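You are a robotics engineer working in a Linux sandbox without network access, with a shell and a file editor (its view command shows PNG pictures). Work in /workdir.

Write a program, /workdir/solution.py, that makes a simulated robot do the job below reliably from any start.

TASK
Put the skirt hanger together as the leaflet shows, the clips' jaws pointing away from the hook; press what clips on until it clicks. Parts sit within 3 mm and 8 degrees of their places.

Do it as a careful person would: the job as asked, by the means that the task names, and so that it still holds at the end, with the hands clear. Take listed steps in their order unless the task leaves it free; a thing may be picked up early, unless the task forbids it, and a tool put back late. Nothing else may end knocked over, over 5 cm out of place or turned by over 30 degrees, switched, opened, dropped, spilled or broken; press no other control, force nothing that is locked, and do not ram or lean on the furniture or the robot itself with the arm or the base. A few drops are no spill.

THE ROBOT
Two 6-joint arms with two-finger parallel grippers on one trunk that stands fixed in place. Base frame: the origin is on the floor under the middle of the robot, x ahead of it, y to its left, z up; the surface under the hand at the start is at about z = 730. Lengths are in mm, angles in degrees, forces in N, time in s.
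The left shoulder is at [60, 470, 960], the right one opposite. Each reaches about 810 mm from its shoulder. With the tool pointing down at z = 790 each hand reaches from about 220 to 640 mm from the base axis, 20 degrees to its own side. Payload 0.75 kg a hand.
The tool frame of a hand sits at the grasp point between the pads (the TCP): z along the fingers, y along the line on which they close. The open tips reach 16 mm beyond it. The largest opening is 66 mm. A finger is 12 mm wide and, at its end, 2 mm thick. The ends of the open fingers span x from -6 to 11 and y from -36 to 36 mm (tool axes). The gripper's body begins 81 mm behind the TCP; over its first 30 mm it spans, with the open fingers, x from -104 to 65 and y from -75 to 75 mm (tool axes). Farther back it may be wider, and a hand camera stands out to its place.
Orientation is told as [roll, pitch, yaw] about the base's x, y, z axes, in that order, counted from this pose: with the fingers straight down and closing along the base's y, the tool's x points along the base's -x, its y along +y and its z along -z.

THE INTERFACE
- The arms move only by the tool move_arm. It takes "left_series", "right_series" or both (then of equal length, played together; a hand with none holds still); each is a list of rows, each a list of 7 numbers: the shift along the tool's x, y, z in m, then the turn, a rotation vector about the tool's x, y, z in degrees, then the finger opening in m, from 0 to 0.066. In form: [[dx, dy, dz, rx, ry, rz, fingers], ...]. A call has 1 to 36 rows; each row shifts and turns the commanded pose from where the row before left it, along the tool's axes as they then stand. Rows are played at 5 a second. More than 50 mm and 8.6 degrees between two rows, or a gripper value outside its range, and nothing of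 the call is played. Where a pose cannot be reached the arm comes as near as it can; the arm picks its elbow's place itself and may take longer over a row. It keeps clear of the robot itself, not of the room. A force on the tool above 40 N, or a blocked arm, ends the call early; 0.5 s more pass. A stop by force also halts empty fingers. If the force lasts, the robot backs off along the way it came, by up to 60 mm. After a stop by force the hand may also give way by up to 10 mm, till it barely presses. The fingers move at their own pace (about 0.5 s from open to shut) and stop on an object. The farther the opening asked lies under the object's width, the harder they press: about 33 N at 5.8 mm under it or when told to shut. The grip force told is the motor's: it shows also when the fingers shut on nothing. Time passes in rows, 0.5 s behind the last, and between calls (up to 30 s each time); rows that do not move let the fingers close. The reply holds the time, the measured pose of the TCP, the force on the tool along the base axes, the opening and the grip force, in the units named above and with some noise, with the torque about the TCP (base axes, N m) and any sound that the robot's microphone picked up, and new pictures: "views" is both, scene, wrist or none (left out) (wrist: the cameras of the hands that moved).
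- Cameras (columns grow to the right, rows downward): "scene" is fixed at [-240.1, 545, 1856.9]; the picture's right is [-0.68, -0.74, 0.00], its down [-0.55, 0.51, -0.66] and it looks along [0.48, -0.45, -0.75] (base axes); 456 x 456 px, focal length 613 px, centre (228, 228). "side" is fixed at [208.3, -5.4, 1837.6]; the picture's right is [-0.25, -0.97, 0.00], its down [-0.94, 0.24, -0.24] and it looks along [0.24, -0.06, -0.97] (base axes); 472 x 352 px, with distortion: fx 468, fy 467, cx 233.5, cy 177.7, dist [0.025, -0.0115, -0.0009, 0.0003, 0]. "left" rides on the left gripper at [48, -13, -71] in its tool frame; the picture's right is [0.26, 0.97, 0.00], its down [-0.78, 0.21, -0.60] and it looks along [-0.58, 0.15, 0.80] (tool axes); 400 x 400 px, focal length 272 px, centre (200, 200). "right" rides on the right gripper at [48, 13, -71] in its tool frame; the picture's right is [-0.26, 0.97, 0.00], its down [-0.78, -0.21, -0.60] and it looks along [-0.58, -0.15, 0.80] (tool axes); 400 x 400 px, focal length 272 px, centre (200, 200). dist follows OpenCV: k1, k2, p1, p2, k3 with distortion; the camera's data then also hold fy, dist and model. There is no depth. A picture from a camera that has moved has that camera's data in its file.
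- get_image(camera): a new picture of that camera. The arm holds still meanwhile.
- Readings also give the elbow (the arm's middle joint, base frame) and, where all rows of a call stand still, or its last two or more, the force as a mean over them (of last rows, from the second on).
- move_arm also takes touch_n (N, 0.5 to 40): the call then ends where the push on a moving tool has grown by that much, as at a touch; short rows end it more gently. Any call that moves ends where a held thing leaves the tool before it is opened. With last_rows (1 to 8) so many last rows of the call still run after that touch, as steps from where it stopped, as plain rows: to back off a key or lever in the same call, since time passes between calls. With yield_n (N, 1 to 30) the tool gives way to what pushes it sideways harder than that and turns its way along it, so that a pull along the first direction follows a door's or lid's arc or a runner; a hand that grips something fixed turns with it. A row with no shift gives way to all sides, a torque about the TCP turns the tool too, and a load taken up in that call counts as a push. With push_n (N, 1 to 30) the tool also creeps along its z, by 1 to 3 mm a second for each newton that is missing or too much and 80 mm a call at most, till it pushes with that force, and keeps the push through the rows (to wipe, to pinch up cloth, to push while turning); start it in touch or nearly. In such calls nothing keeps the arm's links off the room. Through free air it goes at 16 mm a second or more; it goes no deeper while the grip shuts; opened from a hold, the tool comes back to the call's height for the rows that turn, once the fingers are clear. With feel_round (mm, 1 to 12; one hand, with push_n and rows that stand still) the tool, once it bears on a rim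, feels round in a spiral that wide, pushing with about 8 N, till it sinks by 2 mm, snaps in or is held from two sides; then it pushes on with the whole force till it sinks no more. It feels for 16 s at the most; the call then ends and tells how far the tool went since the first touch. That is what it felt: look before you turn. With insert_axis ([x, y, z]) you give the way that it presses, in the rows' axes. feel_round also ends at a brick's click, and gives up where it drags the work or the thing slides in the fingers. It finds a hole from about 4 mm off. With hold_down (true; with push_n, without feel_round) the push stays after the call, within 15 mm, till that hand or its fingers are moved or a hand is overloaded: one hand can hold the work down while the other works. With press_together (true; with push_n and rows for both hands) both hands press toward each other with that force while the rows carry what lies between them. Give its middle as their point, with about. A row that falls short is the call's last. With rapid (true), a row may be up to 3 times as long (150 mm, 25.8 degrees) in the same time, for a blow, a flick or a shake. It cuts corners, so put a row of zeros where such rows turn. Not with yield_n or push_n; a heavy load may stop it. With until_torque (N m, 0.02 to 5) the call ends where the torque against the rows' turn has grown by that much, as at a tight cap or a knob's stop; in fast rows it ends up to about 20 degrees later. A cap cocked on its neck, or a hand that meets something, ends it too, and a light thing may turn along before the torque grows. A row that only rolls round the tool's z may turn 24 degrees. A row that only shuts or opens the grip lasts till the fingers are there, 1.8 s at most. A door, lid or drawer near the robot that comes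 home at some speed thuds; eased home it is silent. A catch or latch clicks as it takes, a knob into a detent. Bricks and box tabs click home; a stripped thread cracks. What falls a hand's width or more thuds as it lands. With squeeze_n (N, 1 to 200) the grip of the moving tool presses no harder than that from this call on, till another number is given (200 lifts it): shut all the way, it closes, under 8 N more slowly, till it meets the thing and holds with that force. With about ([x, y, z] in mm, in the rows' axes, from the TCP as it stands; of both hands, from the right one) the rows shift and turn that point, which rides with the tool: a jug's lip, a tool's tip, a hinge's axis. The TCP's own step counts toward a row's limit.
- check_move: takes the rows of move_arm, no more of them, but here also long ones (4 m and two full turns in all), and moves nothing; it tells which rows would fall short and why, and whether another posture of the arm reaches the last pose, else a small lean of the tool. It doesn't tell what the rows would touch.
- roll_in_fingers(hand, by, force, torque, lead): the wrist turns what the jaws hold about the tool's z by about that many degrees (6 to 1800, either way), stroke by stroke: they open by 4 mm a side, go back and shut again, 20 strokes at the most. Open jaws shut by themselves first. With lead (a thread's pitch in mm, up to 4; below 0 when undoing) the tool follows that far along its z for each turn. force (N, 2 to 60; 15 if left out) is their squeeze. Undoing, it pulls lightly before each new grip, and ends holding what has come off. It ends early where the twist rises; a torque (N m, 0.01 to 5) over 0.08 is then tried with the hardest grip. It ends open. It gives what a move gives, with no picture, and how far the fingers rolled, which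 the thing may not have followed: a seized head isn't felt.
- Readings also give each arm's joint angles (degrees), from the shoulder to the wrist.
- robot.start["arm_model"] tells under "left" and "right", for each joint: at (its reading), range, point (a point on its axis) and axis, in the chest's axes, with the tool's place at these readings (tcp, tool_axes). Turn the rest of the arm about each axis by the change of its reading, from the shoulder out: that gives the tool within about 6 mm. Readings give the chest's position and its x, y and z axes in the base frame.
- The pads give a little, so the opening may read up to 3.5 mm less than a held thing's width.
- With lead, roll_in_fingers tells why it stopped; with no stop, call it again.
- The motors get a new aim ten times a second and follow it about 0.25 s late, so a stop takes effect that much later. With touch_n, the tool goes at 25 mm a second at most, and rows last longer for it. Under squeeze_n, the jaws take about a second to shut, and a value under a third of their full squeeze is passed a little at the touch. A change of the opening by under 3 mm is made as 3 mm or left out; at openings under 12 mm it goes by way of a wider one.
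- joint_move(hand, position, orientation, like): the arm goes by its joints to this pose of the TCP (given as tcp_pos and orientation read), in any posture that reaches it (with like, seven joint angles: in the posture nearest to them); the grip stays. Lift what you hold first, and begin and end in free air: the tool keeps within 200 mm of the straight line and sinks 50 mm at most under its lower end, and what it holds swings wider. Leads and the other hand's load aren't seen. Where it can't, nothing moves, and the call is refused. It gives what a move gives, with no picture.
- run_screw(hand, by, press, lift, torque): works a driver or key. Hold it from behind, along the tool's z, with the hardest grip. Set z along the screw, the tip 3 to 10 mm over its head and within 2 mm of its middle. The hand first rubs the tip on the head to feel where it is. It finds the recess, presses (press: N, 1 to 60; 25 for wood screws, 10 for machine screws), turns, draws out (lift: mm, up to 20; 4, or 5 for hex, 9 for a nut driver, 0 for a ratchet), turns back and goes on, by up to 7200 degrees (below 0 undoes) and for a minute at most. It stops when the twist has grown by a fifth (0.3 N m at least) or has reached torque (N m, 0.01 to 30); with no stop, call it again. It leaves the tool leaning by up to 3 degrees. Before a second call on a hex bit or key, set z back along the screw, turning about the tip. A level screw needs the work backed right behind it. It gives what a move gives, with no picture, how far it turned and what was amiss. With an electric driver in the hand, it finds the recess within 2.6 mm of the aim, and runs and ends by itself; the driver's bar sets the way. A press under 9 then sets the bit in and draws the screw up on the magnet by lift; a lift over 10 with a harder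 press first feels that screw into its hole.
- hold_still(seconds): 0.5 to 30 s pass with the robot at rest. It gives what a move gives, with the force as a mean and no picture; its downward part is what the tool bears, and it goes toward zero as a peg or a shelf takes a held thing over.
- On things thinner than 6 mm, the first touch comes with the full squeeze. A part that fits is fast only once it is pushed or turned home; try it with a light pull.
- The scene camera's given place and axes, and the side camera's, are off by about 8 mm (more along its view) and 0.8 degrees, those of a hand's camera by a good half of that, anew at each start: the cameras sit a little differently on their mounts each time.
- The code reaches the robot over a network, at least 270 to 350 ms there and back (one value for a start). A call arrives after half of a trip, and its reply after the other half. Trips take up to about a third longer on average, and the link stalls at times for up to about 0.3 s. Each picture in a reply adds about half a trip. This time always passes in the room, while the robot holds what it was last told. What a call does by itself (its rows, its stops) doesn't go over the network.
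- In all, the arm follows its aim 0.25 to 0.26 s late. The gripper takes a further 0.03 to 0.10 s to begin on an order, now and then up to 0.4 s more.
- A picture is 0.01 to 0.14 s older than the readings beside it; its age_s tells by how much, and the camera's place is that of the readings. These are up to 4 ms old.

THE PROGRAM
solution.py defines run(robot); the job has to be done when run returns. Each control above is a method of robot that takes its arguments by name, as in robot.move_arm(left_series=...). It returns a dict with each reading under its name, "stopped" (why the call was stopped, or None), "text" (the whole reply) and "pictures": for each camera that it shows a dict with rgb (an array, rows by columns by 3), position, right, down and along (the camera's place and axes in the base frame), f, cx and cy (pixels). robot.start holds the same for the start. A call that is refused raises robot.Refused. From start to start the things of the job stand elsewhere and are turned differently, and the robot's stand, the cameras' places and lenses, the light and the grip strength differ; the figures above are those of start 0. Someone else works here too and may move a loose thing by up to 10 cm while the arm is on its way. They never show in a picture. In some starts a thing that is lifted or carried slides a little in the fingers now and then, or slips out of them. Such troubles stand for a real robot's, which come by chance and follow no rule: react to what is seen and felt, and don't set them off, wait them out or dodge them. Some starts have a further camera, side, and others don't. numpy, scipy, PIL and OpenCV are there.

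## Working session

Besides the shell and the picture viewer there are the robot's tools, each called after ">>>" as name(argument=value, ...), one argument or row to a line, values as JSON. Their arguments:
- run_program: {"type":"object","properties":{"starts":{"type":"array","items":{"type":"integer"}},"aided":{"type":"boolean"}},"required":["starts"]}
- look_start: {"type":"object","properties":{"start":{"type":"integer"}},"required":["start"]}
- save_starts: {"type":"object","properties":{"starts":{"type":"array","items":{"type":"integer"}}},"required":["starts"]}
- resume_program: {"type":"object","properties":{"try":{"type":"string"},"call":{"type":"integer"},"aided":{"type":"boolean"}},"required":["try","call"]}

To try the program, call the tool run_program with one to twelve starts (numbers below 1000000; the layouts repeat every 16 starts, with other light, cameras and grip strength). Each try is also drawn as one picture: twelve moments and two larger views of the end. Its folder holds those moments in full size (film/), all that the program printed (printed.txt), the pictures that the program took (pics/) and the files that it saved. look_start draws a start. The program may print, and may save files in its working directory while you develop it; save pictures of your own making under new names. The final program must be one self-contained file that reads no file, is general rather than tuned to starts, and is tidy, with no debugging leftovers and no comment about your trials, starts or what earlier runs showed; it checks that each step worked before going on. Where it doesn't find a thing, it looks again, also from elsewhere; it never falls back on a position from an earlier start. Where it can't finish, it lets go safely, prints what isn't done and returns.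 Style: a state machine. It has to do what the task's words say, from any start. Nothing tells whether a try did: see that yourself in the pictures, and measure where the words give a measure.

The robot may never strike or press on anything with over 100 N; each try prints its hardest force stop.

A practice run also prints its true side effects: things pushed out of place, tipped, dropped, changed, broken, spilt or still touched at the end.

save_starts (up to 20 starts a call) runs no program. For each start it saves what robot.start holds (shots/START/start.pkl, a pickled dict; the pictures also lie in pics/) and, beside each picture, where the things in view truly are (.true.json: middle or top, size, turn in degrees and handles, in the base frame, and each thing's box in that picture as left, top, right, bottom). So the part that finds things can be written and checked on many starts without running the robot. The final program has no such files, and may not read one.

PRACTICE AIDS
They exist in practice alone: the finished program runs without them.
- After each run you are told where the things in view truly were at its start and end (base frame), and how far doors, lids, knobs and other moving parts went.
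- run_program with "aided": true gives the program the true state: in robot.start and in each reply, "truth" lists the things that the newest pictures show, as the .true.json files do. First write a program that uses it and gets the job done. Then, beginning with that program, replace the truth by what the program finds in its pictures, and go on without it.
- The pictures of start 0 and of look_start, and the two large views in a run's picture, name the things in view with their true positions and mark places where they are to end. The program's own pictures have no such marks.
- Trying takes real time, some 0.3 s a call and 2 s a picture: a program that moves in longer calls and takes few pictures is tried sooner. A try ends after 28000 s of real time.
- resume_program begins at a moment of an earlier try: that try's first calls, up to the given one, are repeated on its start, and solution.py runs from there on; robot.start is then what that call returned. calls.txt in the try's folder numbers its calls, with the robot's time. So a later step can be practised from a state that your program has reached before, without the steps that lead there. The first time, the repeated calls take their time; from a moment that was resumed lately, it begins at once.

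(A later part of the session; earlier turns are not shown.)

View /workdir/v/m.png

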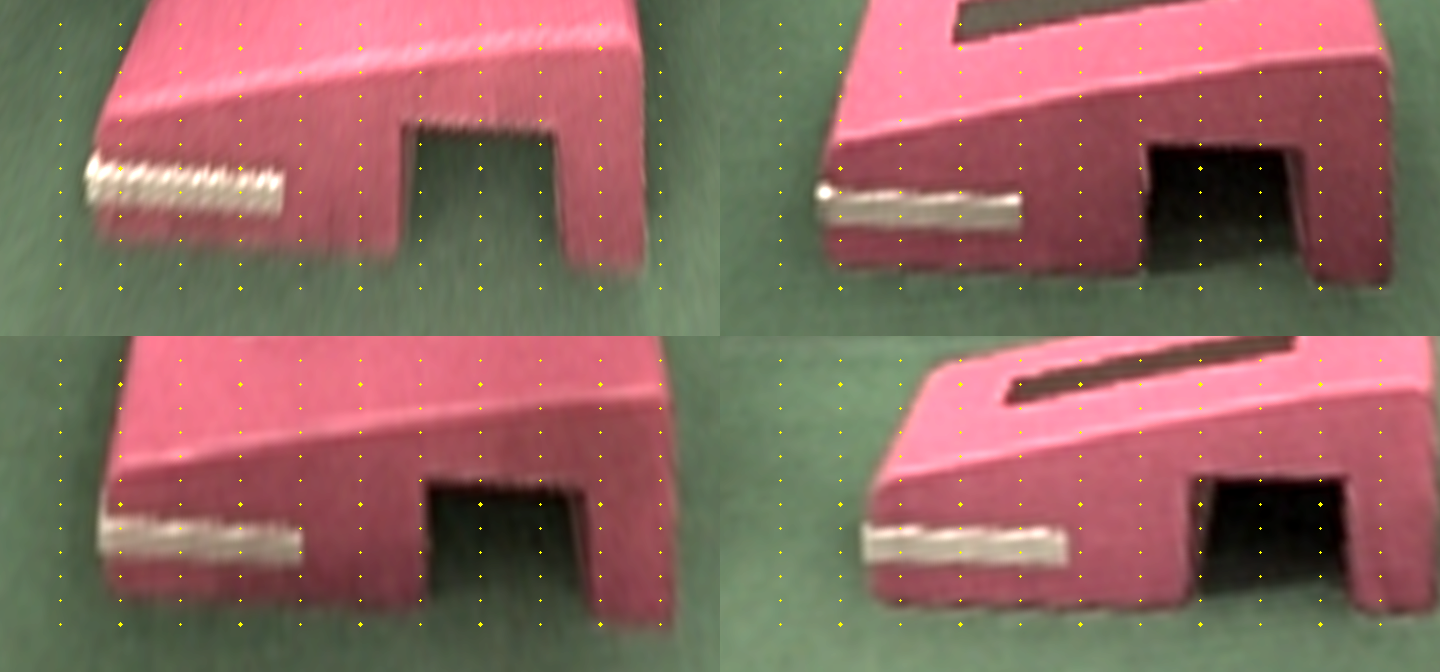

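```bash
cd /workdir && wc -l src/*.py tools/* && cat src/a_geom.py src/b_shapes.py src/c_parts.py
```

```text
    95 src/a_geom.py
   102 src/b_shapes.py
   104 src/c_parts.py
   242 src/d_vision.py
   281 src/e_arm.py
   229 src/f_bench.py
   360 src/g_job.py
   107 tools/ba.pkl
    54 tools/base.py
    16 tools/bias.py
     7 tools/build.sh
    92 tools/dev.py
    63 tools/geo.py
  1413 tools/lib.py
    17 tools/mont.py
     3 tools/o.sh
    34 tools/see.py
   126 tools/vis0.py
  3345 total
"""Put the skirt hanger together as its leaflet shows.

Lengths are in mm, angles in degrees; a pose is a 4 x 4 matrix in the base frame.
"""
from collections import namedtuple
from itertools import product

import cv2
import numpy as np

# ---------------------------------------------------------------------------- geometry

UP = np.array([0.0, 0.0, 1.0])
HAND_DOWN = np.diag([-1.0, 1.0, -1.0])


def unit(v):
    return v / np.maximum(np.linalg.norm(v, axis=-1, keepdims=True), 1e-12)


def ramp(x, low, high):
    """0 at low, 1 at high, constant beyond them."""
    return np.clip((x - low) / (high - low), 0, 1)


def wrap(angle, period=360):
    return (angle + period / 2) % period - period / 2


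def rot(vector):
    """The rotation matrix of a rotation vector."""
    return cv2.Rodrigues(np.radians(np.asarray(vector, float)))[0]


def rotvec(R):
    """The rotation vector of a rotation matrix."""
    axis = np.array([R[2, 1] - R[1, 2], R[0, 2] - R[2, 0], R[1, 0] - R[0, 1]]) / 2
    sine, cosine = np.linalg.norm(axis), (np.trace(R) - 1) / 2
    if cosine < -0.999:
        return np.degrees(cv2.Rodrigues(np.ascontiguousarray(R))[0].ravel())
    return np.degrees(np.arctan2(sine, cosine)) * unit(axis)


def pose(place=(0, 0, 0), R=np.eye(3)):
    T = np.eye(4)
    T[:3, :3], T[:3, 3] = R, place
    return T


def flat(x, y, z, yaw=0.0):
    return pose((x, y, z), rot((0, 0, yaw)))


def twist(six):
    return pose(six[:3], rot(six[3:]))


def untwist(T):
    return np.r_[T[:3, 3], rotvec(T[:3, :3])]


def inv(T):
    return pose(-T[:3, :3].T @ T[:3, 3], T[:3, :3].T)


def act(T, points):
    return np.asarray(points, float) @ T[:3, :3].T + T[:3, 3]


def raised(T, height):
    return pose((0, 0, height)) @ T


def yaw_of(T):
    return np.degrees(np.arctan2(T[1, 0] - T[0, 1], T[0, 0] + T[1, 1]))


def tilt_of(T):
    return np.degrees(np.arccos(np.clip(T[2, 2], -1, 1)))


def levelled(T, z):
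    return flat(T[0, 3], T[1, 3], z, yaw_of(T))


def apart(A, B):
    """The distance of two poses as seen from above."""
    return np.linalg.norm(A[:2, 3] - B[:2, 3])


def hand(yaw, lean=0.0):
    """Tool axes with the fingers down, turned by yaw; lean swings the tips away from the camera."""
    return rot((0, 0, yaw)) @ rot((0, -lean, 0)) @ HAND_DOWN


# ---------------------------------------------------------------------------- shapes

WOOD, STEEL, PIN, BROWN, PINK, LABEL, YELLOW, DARK, RIB, HOLE, FINGER, GREEN = range(12)


def rectangle(x0, x1, y0, y1):
    return np.array([(x0, y0), (x1, y0), (x1, y1), (x0, y1)], float)


def arc(x, y, radius, count, start=0, stop=360):
    a = np.radians(np.linspace(start, stop, count, endpoint=stop - start != 360))
    radius = radius * 2 / (1 + np.cos((a[1] - a[0]) / 2))
    return np.c_[x + radius * np.cos(a), y + radius * np.sin(a)]


class Shape:
    """A rigid thing: points on its edges, which are sought in pictures, and convex blocks, which hide."""

    def __init__(self, step=2.0):
        self.step, self.rows, self.blocks = step, [], []

    def edge(self, a, b, face1, face2, stuff, radius=0.0, crisp=False):
        """An edge between two faces; a crisp one shows even where both faces do."""
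        a, b = np.asarray(a, float), np.asarray(b, float)
        length = np.linalg.norm(b - a)
        count = max(1, round(length / self.step))
        for f in (np.arange(count) + 0.5) / count:
            self.rows.append([*(a + f * (b - a)), *((b - a) / length), *face1, *face2,
                              radius, crisp, stuff, length / count])

    def wall(self, line, z0, z1, stuff, radius=0.0, crisp=False, closed=True, rim_only=False):
        """An upright wall along a line that has the material on its left."""
        ahead = unit(np.roll(line, -1, 0) - line)
        if not closed:
            ahead[-1] = ahead[-2]
        out = np.c_[ahead[:, 1], -ahead[:, 0], np.zeros(len(line))]
        before = np.roll(out, 1, 0)
        core = np.c_[line, np.zeros(len(line))] - radius * (out + before) / (1.001 + (out * before).sum(1))[:, None]
        low, high = UP * (z0 + radius), UP * (z1 - radius)
        for i in range(len(line) if closed else len(line) - 1):
            a, b = core[i], core[(i + 1) % len(line)]
            self.edge(a + high, b + high, UP, out[i], stuff, radius, crisp or rim_only)
            if not rim_only:
                self.edge(a + low, b + low, -UP, out[i], stuff, radius)
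                if closed or i:
                    self.edge(a + low, a + high, before[i], out[i], stuff, radius)

    def block(self, outline, z0, z1, stuff):
        ahead = unit(np.roll(outline, -1, 0) - outline)
        out = np.c_[ahead[:, 1], -ahead[:, 0], np.zeros(len(outline))]
        self.blocks.append((np.vstack([out, UP, -UP]), np.r_[(out[:, :2] * outline).sum(1), z1, -z0],
                            stuff, outline, z0, z1))

    def prism(self, outline, z0, z1, stuff, **style):
        self.wall(outline, z0, z1, stuff, **style)
        self.block(outline, z0, z1, stuff)

    def hole(self, x, y, radius, z):
        self.wall(arc(x, y, radius, 20)[::-1], 0, z, HOLE, rim_only=True)

    def add(self, other, T):
        """Take in another shape that lies level at the pose T."""
        rows = np.array(other.rows, float)
        rows[:, :12] = (rows[:, :12].reshape(-1, 3) @ T[:3, :3].T).reshape(-1, 12)
        rows[:, :3] += T[:3, 3]
        self.rows += rows.tolist()
        for _, _, stuff, outline, z0, z1 in other.blocks:
            self.block(outline @ T[:2, :2].T + T[:2, 3], z0 + T[2, 3], z1 + T[2, 3], stuff)
        return self.done()

    def done(self):
        rows = np.array(self.rows, float)
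        self.points, self.along, self.face1, self.face2 = (rows[:, i:i + 3] for i in (0, 3, 6, 9))
        self.radius, self.crisp, self.length = rows[:, 12], rows[:, 13] > 0, rows[:, 15]
        self.stuff = rows[:, 14].astype(int)
        return self

    def contour(self, eye):
        """Edge points as seen from eye, their outward sense, and which are outline and which crease."""
        sight = unit(eye - self.points)
        shows1, shows2 = (self.face1 * sight).sum(1) > 0, (self.face2 * sight).sum(1) > 0
        outline, crease = shows1 != shows2, shows1 & shows2 & self.crisp
        both = self.face1 + self.face2
        out = unit(np.cross(self.along, sight))
        out *= np.sign((out * np.where(outline[:, None], both, self.face2 - self.face1)).sum(1) + 1e-9)[:, None]
        points = self.points + self.radius[:, None] * np.where(outline[:, None], out, unit(both))
        return points, out, outline, crease

    def hides(self, eye, points, backed_by=None):
        """Which points lie behind a block, or in front of a block of the stuff backed_by."""
        hidden = np.zeros(len(points), bool)
        rays = points - eye
        reach = 1 - 1 / np.linalg.norm(rays, axis=1)
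        for normals, offsets, stuff, *_ in self.blocks:
            slope = normals @ rays.T
            t = (offsets - normals @ eye)[:, None] / np.where(np.abs(slope) < 1e-9, 1e-9, slope)
            enter, leave = np.where(slope < 0, t, -1e9).max(0), np.where(slope >= 0, t, 1e9).min(0)
            limit = reach if backed_by is None else np.where(backed_by == stuff, 9, reach)
            hidden |= (enter < leave) & (leave > 0) & (enter < limit)
        return hidden


# Each part's origin is the middle of its underside. The frame's +y points to the hook.
TABLE = 730.0
LEG_X, RAIL_Y, BAR_YS, CLIP_X, HOOK_PIN_X = 135.0, 86.0, (36.0, -24.0, -84.0), 75.0, 16.0


def frame_shape():
    s = Shape(2.5)
    s.prism(rectangle(-146, 146, 73.5, 98.5), 0, 7.8, WOOD, radius=1)
    for k in (-1, 1):
        s.prism(rectangle(k * LEG_X - 8.8, k * LEG_X + 8.8, -97.8, 74.5), 0, 7.6, WOOD, radius=1)
        for x, y, top in [(LEG_X, y, 20.7) for y in BAR_YS] + [(LEG_X, RAIL_Y, 15.6), (HOOK_PIN_X, RAIL_Y, 21.2)]:
            s.prism(arc(k * x, y, 2.9, 12), 7.8, top - 1.6, PIN)
            s.wall(arc(k * x, y, 1.9, 10), 0, top, STEEL, rim_only=True)
    return s.done()


def bar_shape():
    s = Shape()
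    s.prism(rectangle(-144, 144, -5.9, 5.9), 0, 5.4, STEEL, rim_only=True)
    for k in (-1, 1):
        s.edge((k * 144, -5.9, 0), (k * 144, 5.9, 0), -UP, (k, 0, 0), STEEL)
    for k in (-1, 1):
        s.hole(k * LEG_X, 0, 3.5, 5.4)
        for x in (60.3, 89.7):
            s.prism(rectangle(k * x - 1.4, k * x + 1.4, -5.9, 5.9), 5.4, 8.2, RIB)
    return s.done()


def strip_shape():
    s = Shape()
    s.prism(rectangle(-9, 9, -74, 74), 0, 8.8, BROWN, crisp=True)
    for y in (-60, 0, 60):
        s.hole(0, y, 3.25, 8.8)
    return s.done()


def clip_shape():
    s = Shape(1.5)
    s.prism(rectangle(-11.8, 11.8, -22.9, 24.4), 10.5, 18, PINK, radius=0.6)
    s.prism(rectangle(-11.8, 11.8, -22.9, 3.9), 0, 12, PINK, radius=0.6)
    s.prism(rectangle(-11.8, 11.8, 17.1, 24.4), 0, 12, PINK, radius=0.6)
    s.wall(rectangle(-3.05, 3.05, -14.3, 12.9), 0, 18.2, LABEL, rim_only=True)
    return s.done()


def hook_shape():
    s = Shape(1.5)
    s.prism(rectangle(-27, 27, -53.8, -32.1), 0, 6, DARK, crisp=True)
    s.prism(rectangle(-3.9, 3.9, -33, 5), 0, 6, DARK, crisp=True)
    for k in (-1, 1):
        s.hole(k * HOOK_PIN_X, -43, 3.2, 6)
    outer, inner = arc(0, 28.7, 26.3, 30, -75, 195), arc(0, 28.7, 18.9, 30, -75, 195)
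    s.wall(outer, 0, 6, DARK, crisp=True, closed=False)
    s.wall(inner[::-1], 0, 6, DARK, crisp=True, closed=False)
    for i in range(0, 27, 3):
        s.block(np.array([inner[i], outer[i], outer[i + 3], inner[i + 3]]), 0, 6, DARK)
    return s.done()


def plate_shape():
    s = Shape(1.5)
    s.prism(rectangle(-35.9, 35.9, -11.9, 11.9), 0, 8.6, BROWN, crisp=True)
    for k in (-1, 1):
        s.hole(k * HOOK_PIN_X, 0, 3.35, 8.6)
    return s.done()


def marker_shape():
    s = Shape(1.2)
    s.prism(rectangle(-12.7, 12.7, -10.7, 10.7), 11, 15.9, YELLOW, crisp=True)
    s.prism(rectangle(-12.7, -5.9, -10.7, 10.7), 0, 11.5, YELLOW)
    s.prism(rectangle(5.9, 12.7, -10.7, 10.7), 0, 11.5, YELLOW)
    return s.done()


def cap_shape():
    s = Shape(1.2)
    s.prism(arc(0, 0, 8.9, 40), 0, 12.8, DARK, radius=1)
    return s.done()


def finger_shape(opening):
    """The outline of both fingers in the tool frame."""
    s = Shape()
    for k in (-1, 1):
        def at(x, y, z):
            return x, k * (y + opening / 2), z
        inward, near = np.array([0, -k, 0.0]), np.array([1.0, 0, 0])
        s.edge(at(0.5, 0, 15.7), at(7.2, 0, 15.7), inward, inward, FINGER, crisp=True)
        s.edge(at(-2.1, 0.27, 13), at(-17.6, 4.55, -30), inward, inward, FINGER, crisp=True)
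        s.edge(at(9.4, 3.6, 12.1), at(15.86, 17.7, -20), near, near, FINGER, crisp=True)
    s.done()
    s.contour = lambda eye: (s.points, s.face1, s.crisp, ~s.crisp)
    return s


FINGER_PIECES = ([(-1.1, 0, 15.7), (8.7, 0, 15.7), (8.7, 2.1, 15.7), (-1.1, 2.1, 15.7), (-28, 7.4, -59),
                  (16, 17, -20), (16, 3, -21), (18, 26, -37)],
                 [(-18, 6, -30), (19, 5, -25), (12, 28, -28), (30, 6, -52), (27, 58, -64), (-24, 7, -67),
                  (-20, 60, -65)])
SHAPES = {"frame": frame_shape(), "bar": bar_shape(), "strip": strip_shape(), "clip": clip_shape(),
          "hook": hook_shape(), "plate": plate_shape(), "marker": marker_shape(), "cap": cap_shape()}
```

```bash
cd /workdir && cat src/d_vision.py
```

```text
# ---------------------------------------------------------------------------- vision

Fit = namedtuple("Fit", "pose seen share information")


def tones(rgb, white):
    """Red against green, green against blue and brightness, all as logarithms against the table's."""
    t = np.log(rgb + 6) - white
    return t[..., 0] - t[..., 1], t[..., 1] - t[..., 2], t.mean(-1)


def table_white(rgb):
    """The table's colour: the bright, nearly grey part of a picture of it."""
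    t = np.log(cv2.GaussianBlur(rgb[:230].astype(np.float32), (0, 0), 1) + 6)
    a, b, light = t[..., 0] - t[..., 1], t[..., 1] - t[..., 2], t.mean(-1)
    grey = (np.abs(a - 0.06) < 0.12) & (np.abs(b - 0.11) < 0.16) & (light > np.percentile(light, 30))
    return np.median(t[grey] if grey.sum() > 2000 else t.reshape(-1, 3), axis=0)


def likeness(tone, stuff):
    """How much colours look like a stuff, from 0 to 1."""
    a, b, light = tone
    grey = ramp(np.abs(a), 0.2, 0.1) * ramp(b, 0.24, 0.12)
    if stuff == WOOD:
        return ramp(b + 0.5 * a, 0.14, 0.28) * ramp(a, 0.0, 0.08) * ramp(b, 0.8, 0.65)
    if stuff == BROWN:
        return ramp(a - 0.6 * b, 0.02, 0.1) * ramp(a, 0.05, 0.13) * ramp(b, -0.08, -0.01)
    if stuff == PINK:
        return ramp(a - b, 0.15, 0.4) * ramp(b, 0.08, 0.0)
    if stuff == YELLOW:
        return ramp(b, 0.45, 0.7)
    if stuff == GREEN:
        return ramp(a, -0.1, -0.2)
    if stuff == DARK:
        return grey * ramp(light, -0.15, -0.45)
    return grey


def contrast(inner, outer, stuff):
    """How much a change from the inner to the outer colour looks like the outline of a stuff."""
    darker = outer[2] - inner[2]
    change = np.sqrt(darker ** 2 + 4 * (inner[0] - outer[0]) ** 2 + 4 * (inner[1] - outer[1]) ** 2)
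    if stuff == STEEL:
        return ramp(change, 0.04, 0.3) * (0.3 + 0.7 * likeness(inner, STEEL))
    if stuff == HOLE:
        return np.maximum(ramp(-darker, 0.1, 0.5), 0.6 * ramp(change, 0.05, 0.4))
    if stuff in (RIB, FINGER):
        return ramp(darker, 0.15, 0.6)
    if stuff == PIN:
        return np.maximum(ramp(outer[0] + outer[1] - inner[0] - inner[1], 0.05, 0.2), ramp(darker, 0.3, 0.8))
    if stuff == LABEL:
        return np.clip(likeness(outer, PINK) - likeness(inner, PINK), 0, 1)
    gate = np.clip(likeness(inner, stuff) - likeness(outer, stuff), 0, 1)
    if stuff in (DARK, BROWN):
        gate = np.maximum(gate, 0.7 * ramp(darker, 0.15, 0.6) * ramp(inner[2], -0.2, -0.6))
    return gate


class View:
    """A hand camera's picture, with the camera's pose as the calibrated arm gives it."""

    def __init__(self, picture, camera, white):
        self.rgb = cv2.GaussianBlur(picture["rgb"].astype(np.float32), (0, 0), 0.6)
        self.f, self.centre = picture["f"], np.array([picture["cx"], picture["cy"]]) - 0.5
        self.camera, self.white = camera, white
        self.size = np.array(self.rgb.shape[1::-1])
        self.blind = np.zeros(self.rgb.shape[:2], np.uint8)

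    def pixels(self, points):
        """Where points, given in the camera's frame, lie in the picture."""
        return points[..., :2] / np.maximum(points[..., 2:], 1) * self.f + self.centre

    def mask_fingers(self, tool, opening):
        for k, piece in product((-1, 1), FINGER_PIECES):
            corners = (np.array(piece) + (0, opening / 2, 0)) * (1, k, 1)
            uv = self.pixels(act(inv(self.camera) @ tool, corners))
            cv2.fillConvexPoly(self.blind, cv2.convexHull(np.clip(uv, -2e4, 2e4).astype(np.int32)), 1)
        self.blind = cv2.dilate(self.blind, cv2.getStructuringElement(cv2.MORPH_ELLIPSE, (9, 9)))

    def sample(self, image, uv, border=cv2.BORDER_REPLICATE):
        uv = uv.astype(np.float32)
        return cv2.remap(image, uv[..., 0], uv[..., 1], cv2.INTER_LINEAR, borderMode=border)

    def shows(self, points):
        """Which points, given in the camera's frame, lie in the picture and clear of the fingers."""
        uv = self.pixels(points)
        inside = (points[..., 2] > 20) & (uv > 2).all(-1) & (uv < self.size - 3).all(-1)
        u, v = np.moveaxis(np.clip(uv, 0, self.size - 1).round().astype(int), -1, 0)
        return inside & (self.blind[v, u] == 0)

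    def visible(self, shape, T, others):
        """The shape's edge points that should show, with their normals in the picture and their weights."""
        M = inv(self.camera) @ T
        eye = inv(M)[:3, 3]
        points, out, outline, crease = shape.contour(eye)
        i = np.flatnonzero((outline | crease) & self.shows(act(M, points)))
        pixel = act(M, points[i])[:, 2:] / self.f
        beside = out[i] * pixel * 2.5
        lost = shape.hides(eye, points[i] + unit(eye - points[i]) * (1 + shape.radius[i, None]))
        lost |= outline[i] & shape.hides(eye, points[i] + beside, np.where(shape.crisp[i], -1, shape.stuff[i]))
        for other, where in others:
            A = inv(where) @ T
            for side in (beside, -beside):
                lost |= other.hides(act(A, eye), act(A, points[i] + side))
        i = i[~lost]
        uv = self.pixels(act(M, points[i]))
        run = (self.pixels(act(M, points[i] + 0.1 * shape.along[i])) - uv) * 10
        normal = unit(run)[:, ::-1] * (1, -1)
        normal *= np.sign((normal * (self.pixels(act(M, points[i] + 0.1 * out[i])) - uv)).sum(1))[:, None]
        weight = np.minimum(np.linalg.norm(run, axis=1) * shape.length[i] / 3, 1.5)
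        return i, uv, normal, weight, crease[i]

    def profiles(self, uv, normal, stuff, crease, span):
        """Along each normal: offsets, how much each looks like the edge, and the edge's exact offset."""
        offsets = np.arange(-span - 3, span + 3.01, 0.5)
        grid = uv[:, None] + normal[:, None] * offsets[None, :, None]
        run = normal[:, None, ::-1] * (1, -1)
        rgb = sum(self.sample(self.rgb, grid + k * run) for k in (-1, 0, 1)) / 3
        tone = np.array(tones(rgb, self.white))
        inner, outer = np.roll(tone, 4, 2), np.roll(tone, -4, 2)
        gate = np.zeros(rgb.shape[:2])
        for s in np.unique(stuff):
            gate[stuff == s] = contrast(inner[:, stuff == s], outer[:, stuff == s], s)
        fold = crease & np.isin(stuff, (BROWN, DARK, YELLOW))
        fall = inner[2, fold] - outer[2, fold]
        gate[fold] = np.maximum(ramp(fall, 0.05, 0.4), 0.4 * ramp(-fall, 0.05, 0.4))
        slope = np.linalg.norm(np.roll(rgb, -1, 1) - np.roll(rgb, 1, 1), axis=-1)
        before, after = np.roll(slope, 1, 1), np.roll(slope, -1, 1)
        free = (self.sample(self.blind, grid) == 0) & (grid > 0).all(-1) & (grid < self.size - 1).all(-1)
        score = gate * slope / (slope + 6) * ((slope >= before) & (slope > after) & free & (np.abs(offsets) <= span))
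        exact = offsets + 0.25 * (before - after) / np.minimum(before - 2 * slope + after, -1e-6)
        return offsets, score, exact

    def motion(self, points, normal, pivot):
        """Pixels that edge points (camera frame) move along their normals per mm and degree about the pivot."""
        P = inv(self.camera) @ pivot
        g = np.c_[normal, -(normal * points[:, :2]).sum(1) / points[:, 2]] * self.f / points[:, 2:]
        return np.c_[g @ P[:3, :3], np.radians(np.cross(points - P[:3, 3], g)) @ P[:3, :3]]

    def search(self, J, weight, offsets, score, sigma, x):
        """The twist that lays the most edge points on edges, by ever finer random search."""
        random = np.random.default_rng(0)
        rows = np.arange(len(J))[::max(1, len(J) // 250)]
        J, weight, score = J[rows], weight[rows], score[rows].astype(np.float32)
        reach = np.sqrt(((J * sigma) ** 2).sum(1)).mean()
        tries = random.normal(size=(2500, 6)) * sigma * 1.3
        tries[0] = 0
        for spread in (0.35, 0.2, 0.1, 0.05, 0.025):
            width = max(0.8, reach * spread)
            blurred = cv2.GaussianBlur(score, (0, 0), sigmaX=2 * width, sigmaY=0.01) * 5 * width
            index = np.clip(((tries @ J.T - offsets[0]) * 2).round().astype(int), 0, len(offsets) - 1)
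            merit = np.minimum(blurred, 1)[np.arange(len(J)), index] @ weight / weight.sum()
            merit -= 0.008 * (((tries + x) / sigma) ** 2).sum(1)
            best = tries[np.argsort(-merit)[:25]]
            mixed = best[random.integers(25, size=(3, 1000))]
            tries = np.vstack([best, mixed[0] + 0.5 * (mixed[1] - mixed[2])
                               + random.normal(size=(1000, 6)) * sigma * spread * random.random((1000, 1))])
        return best[0]

    def fit(self, shape, guess, sigma, pivot=None, others=()):
        """The shape's pose. The guess is off by about sigma (3 shifts, 3 turns) in the axes of the pivot."""
        sigma = np.asarray(sigma, float)
        pivot = pose(guess[:3, 3]) if pivot is None else pivot
        T, information = guess, np.zeros((6, 6))
        for span in (None, 5, 3, 2):
            i, uv, normal, weight, crease = self.visible(shape, T, others)
            if weight.sum() < 6:
                return Fit(T, weight.sum(), 0.0, information)

            def state():
                M = inv(self.camera) @ T
                points = act(M, shape.contour(inv(M)[:3, 3])[0][i])
                return (((self.pixels(points) - uv) * normal).sum(1), self.motion(points, normal, pivot),
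                        untwist(inv(pivot) @ T @ inv(guess) @ pivot))

            if span is None:
                _, J, x = state()
                reach = np.clip(round(3 * np.percentile(np.sqrt(((J * sigma) ** 2).sum(1)), 80)), 4, 60)
                offsets, score, _ = self.profiles(uv, normal, shape.stuff[i], crease, reach)
                T = pivot @ twist(self.search(J, weight, offsets, score, sigma, x)) @ inv(pivot) @ T
                continue
            offsets, score, exact = self.profiles(uv, normal, shape.stuff[i], crease, span)
            pick = (np.arange(len(i)), (score * np.exp(-0.5 * (offsets / (0.6 * span)) ** 2)).argmax(1))
            found, trust = exact[pick], ramp(score[pick], 0.05, 0.4)
            for scale in (span / 2.5, span / 4, span / 5):
                moved, J, x = state()
                miss = moved - found
                w = weight * trust / (1 + (miss / scale) ** 2) ** 2 / 0.6 ** 2
                information = J.T @ (J * w[:, None])
                step = np.linalg.solve(information + np.diag(sigma ** -2), -J.T @ (w * miss) - x / sigma ** 2)
                T = pivot @ twist(step) @ inv(pivot) @ T
        share = weight @ (trust * ramp(np.abs(state()[0] - found), 1.5, 0.7)) / weight.sum()
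        return Fit(T, weight.sum(), share, information)


class Plan:
    """A map of the table from above, made of views."""
    CELL = 2.0
    X, Y = np.meshgrid(np.arange(150, 760, CELL), np.arange(-760, 560, CELL))

    def __init__(self, views):
        self.views = views

    def layer(self, stuff, z):
        """For each cell at height z: 1 if it looks like the stuff, -1 if not, 0 if no view shows it."""
        total, weights = np.zeros(self.X.shape), np.full(self.X.shape, 1e-4)
        for view in self.views:
            points = act(inv(view.camera), np.dstack([self.X, self.Y, np.full(self.X.shape, z)]))
            steep = (view.camera[2, 3] - z) / np.linalg.norm(points, axis=-1)
            weight = view.shows(points) * steep ** 8 * (steep > 0.5)
            like = likeness(tones(view.rgb, view.white), stuff).astype(np.float32)
            total += weight * (2 * view.sample(like, view.pixels(points)) - 1)
            weights += weight
        return (total / weights).astype(np.float32)

    def spot(self, shape, stuff, z, top, period=360, count=1):
        """The best flat poses of a shape lying at height z, each with a score of at most 1."""
        layer = self.layer(stuff, z + top)
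        blocks = [b[3] for b in shape.blocks if b[2] == stuff]
        half = int(max(np.linalg.norm(b, axis=1).max() for b in blocks) / self.CELL) + 9
        padded = np.pad(layer, half)
        best, turn = np.full(layer.shape, -9.0), np.zeros(layer.shape)
        for yaw in np.arange(0, period, min(10, 200 / half)):
            body = np.zeros((2 * half + 1,) * 2, np.uint8)
            for b in blocks:
                corners = b @ rot((0, 0, yaw))[:2, :2].T / self.CELL + half
                cv2.fillConvexPoly(body, (corners * 16).round().astype(np.int32), 1, shift=4)
            gap = cv2.distanceTransform(1 - body, cv2.DIST_L2, 3)
            around = (gap > 2) & (gap < 6.5)
            stencil = (body / body.sum() - around / around.sum()) / 2
            score = cv2.matchTemplate(padded, stencil.astype(np.float32), cv2.TM_CCORR)
            turn[score > best], best = yaw, np.maximum(best, score)
        found = []
        for _ in range(count):
            cell = np.unravel_index(best.argmax(), best.shape)
            T = flat(self.X[cell], self.Y[cell], z, turn[cell])
            found.append((best[cell], T))
            local = np.abs(act(inv(T), np.dstack([self.X, self.Y, 0 * self.X]))[..., :2])
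            best[(local < np.abs(np.vstack(blocks)).max(0) + 9).all(-1)] = -9
        return found
```

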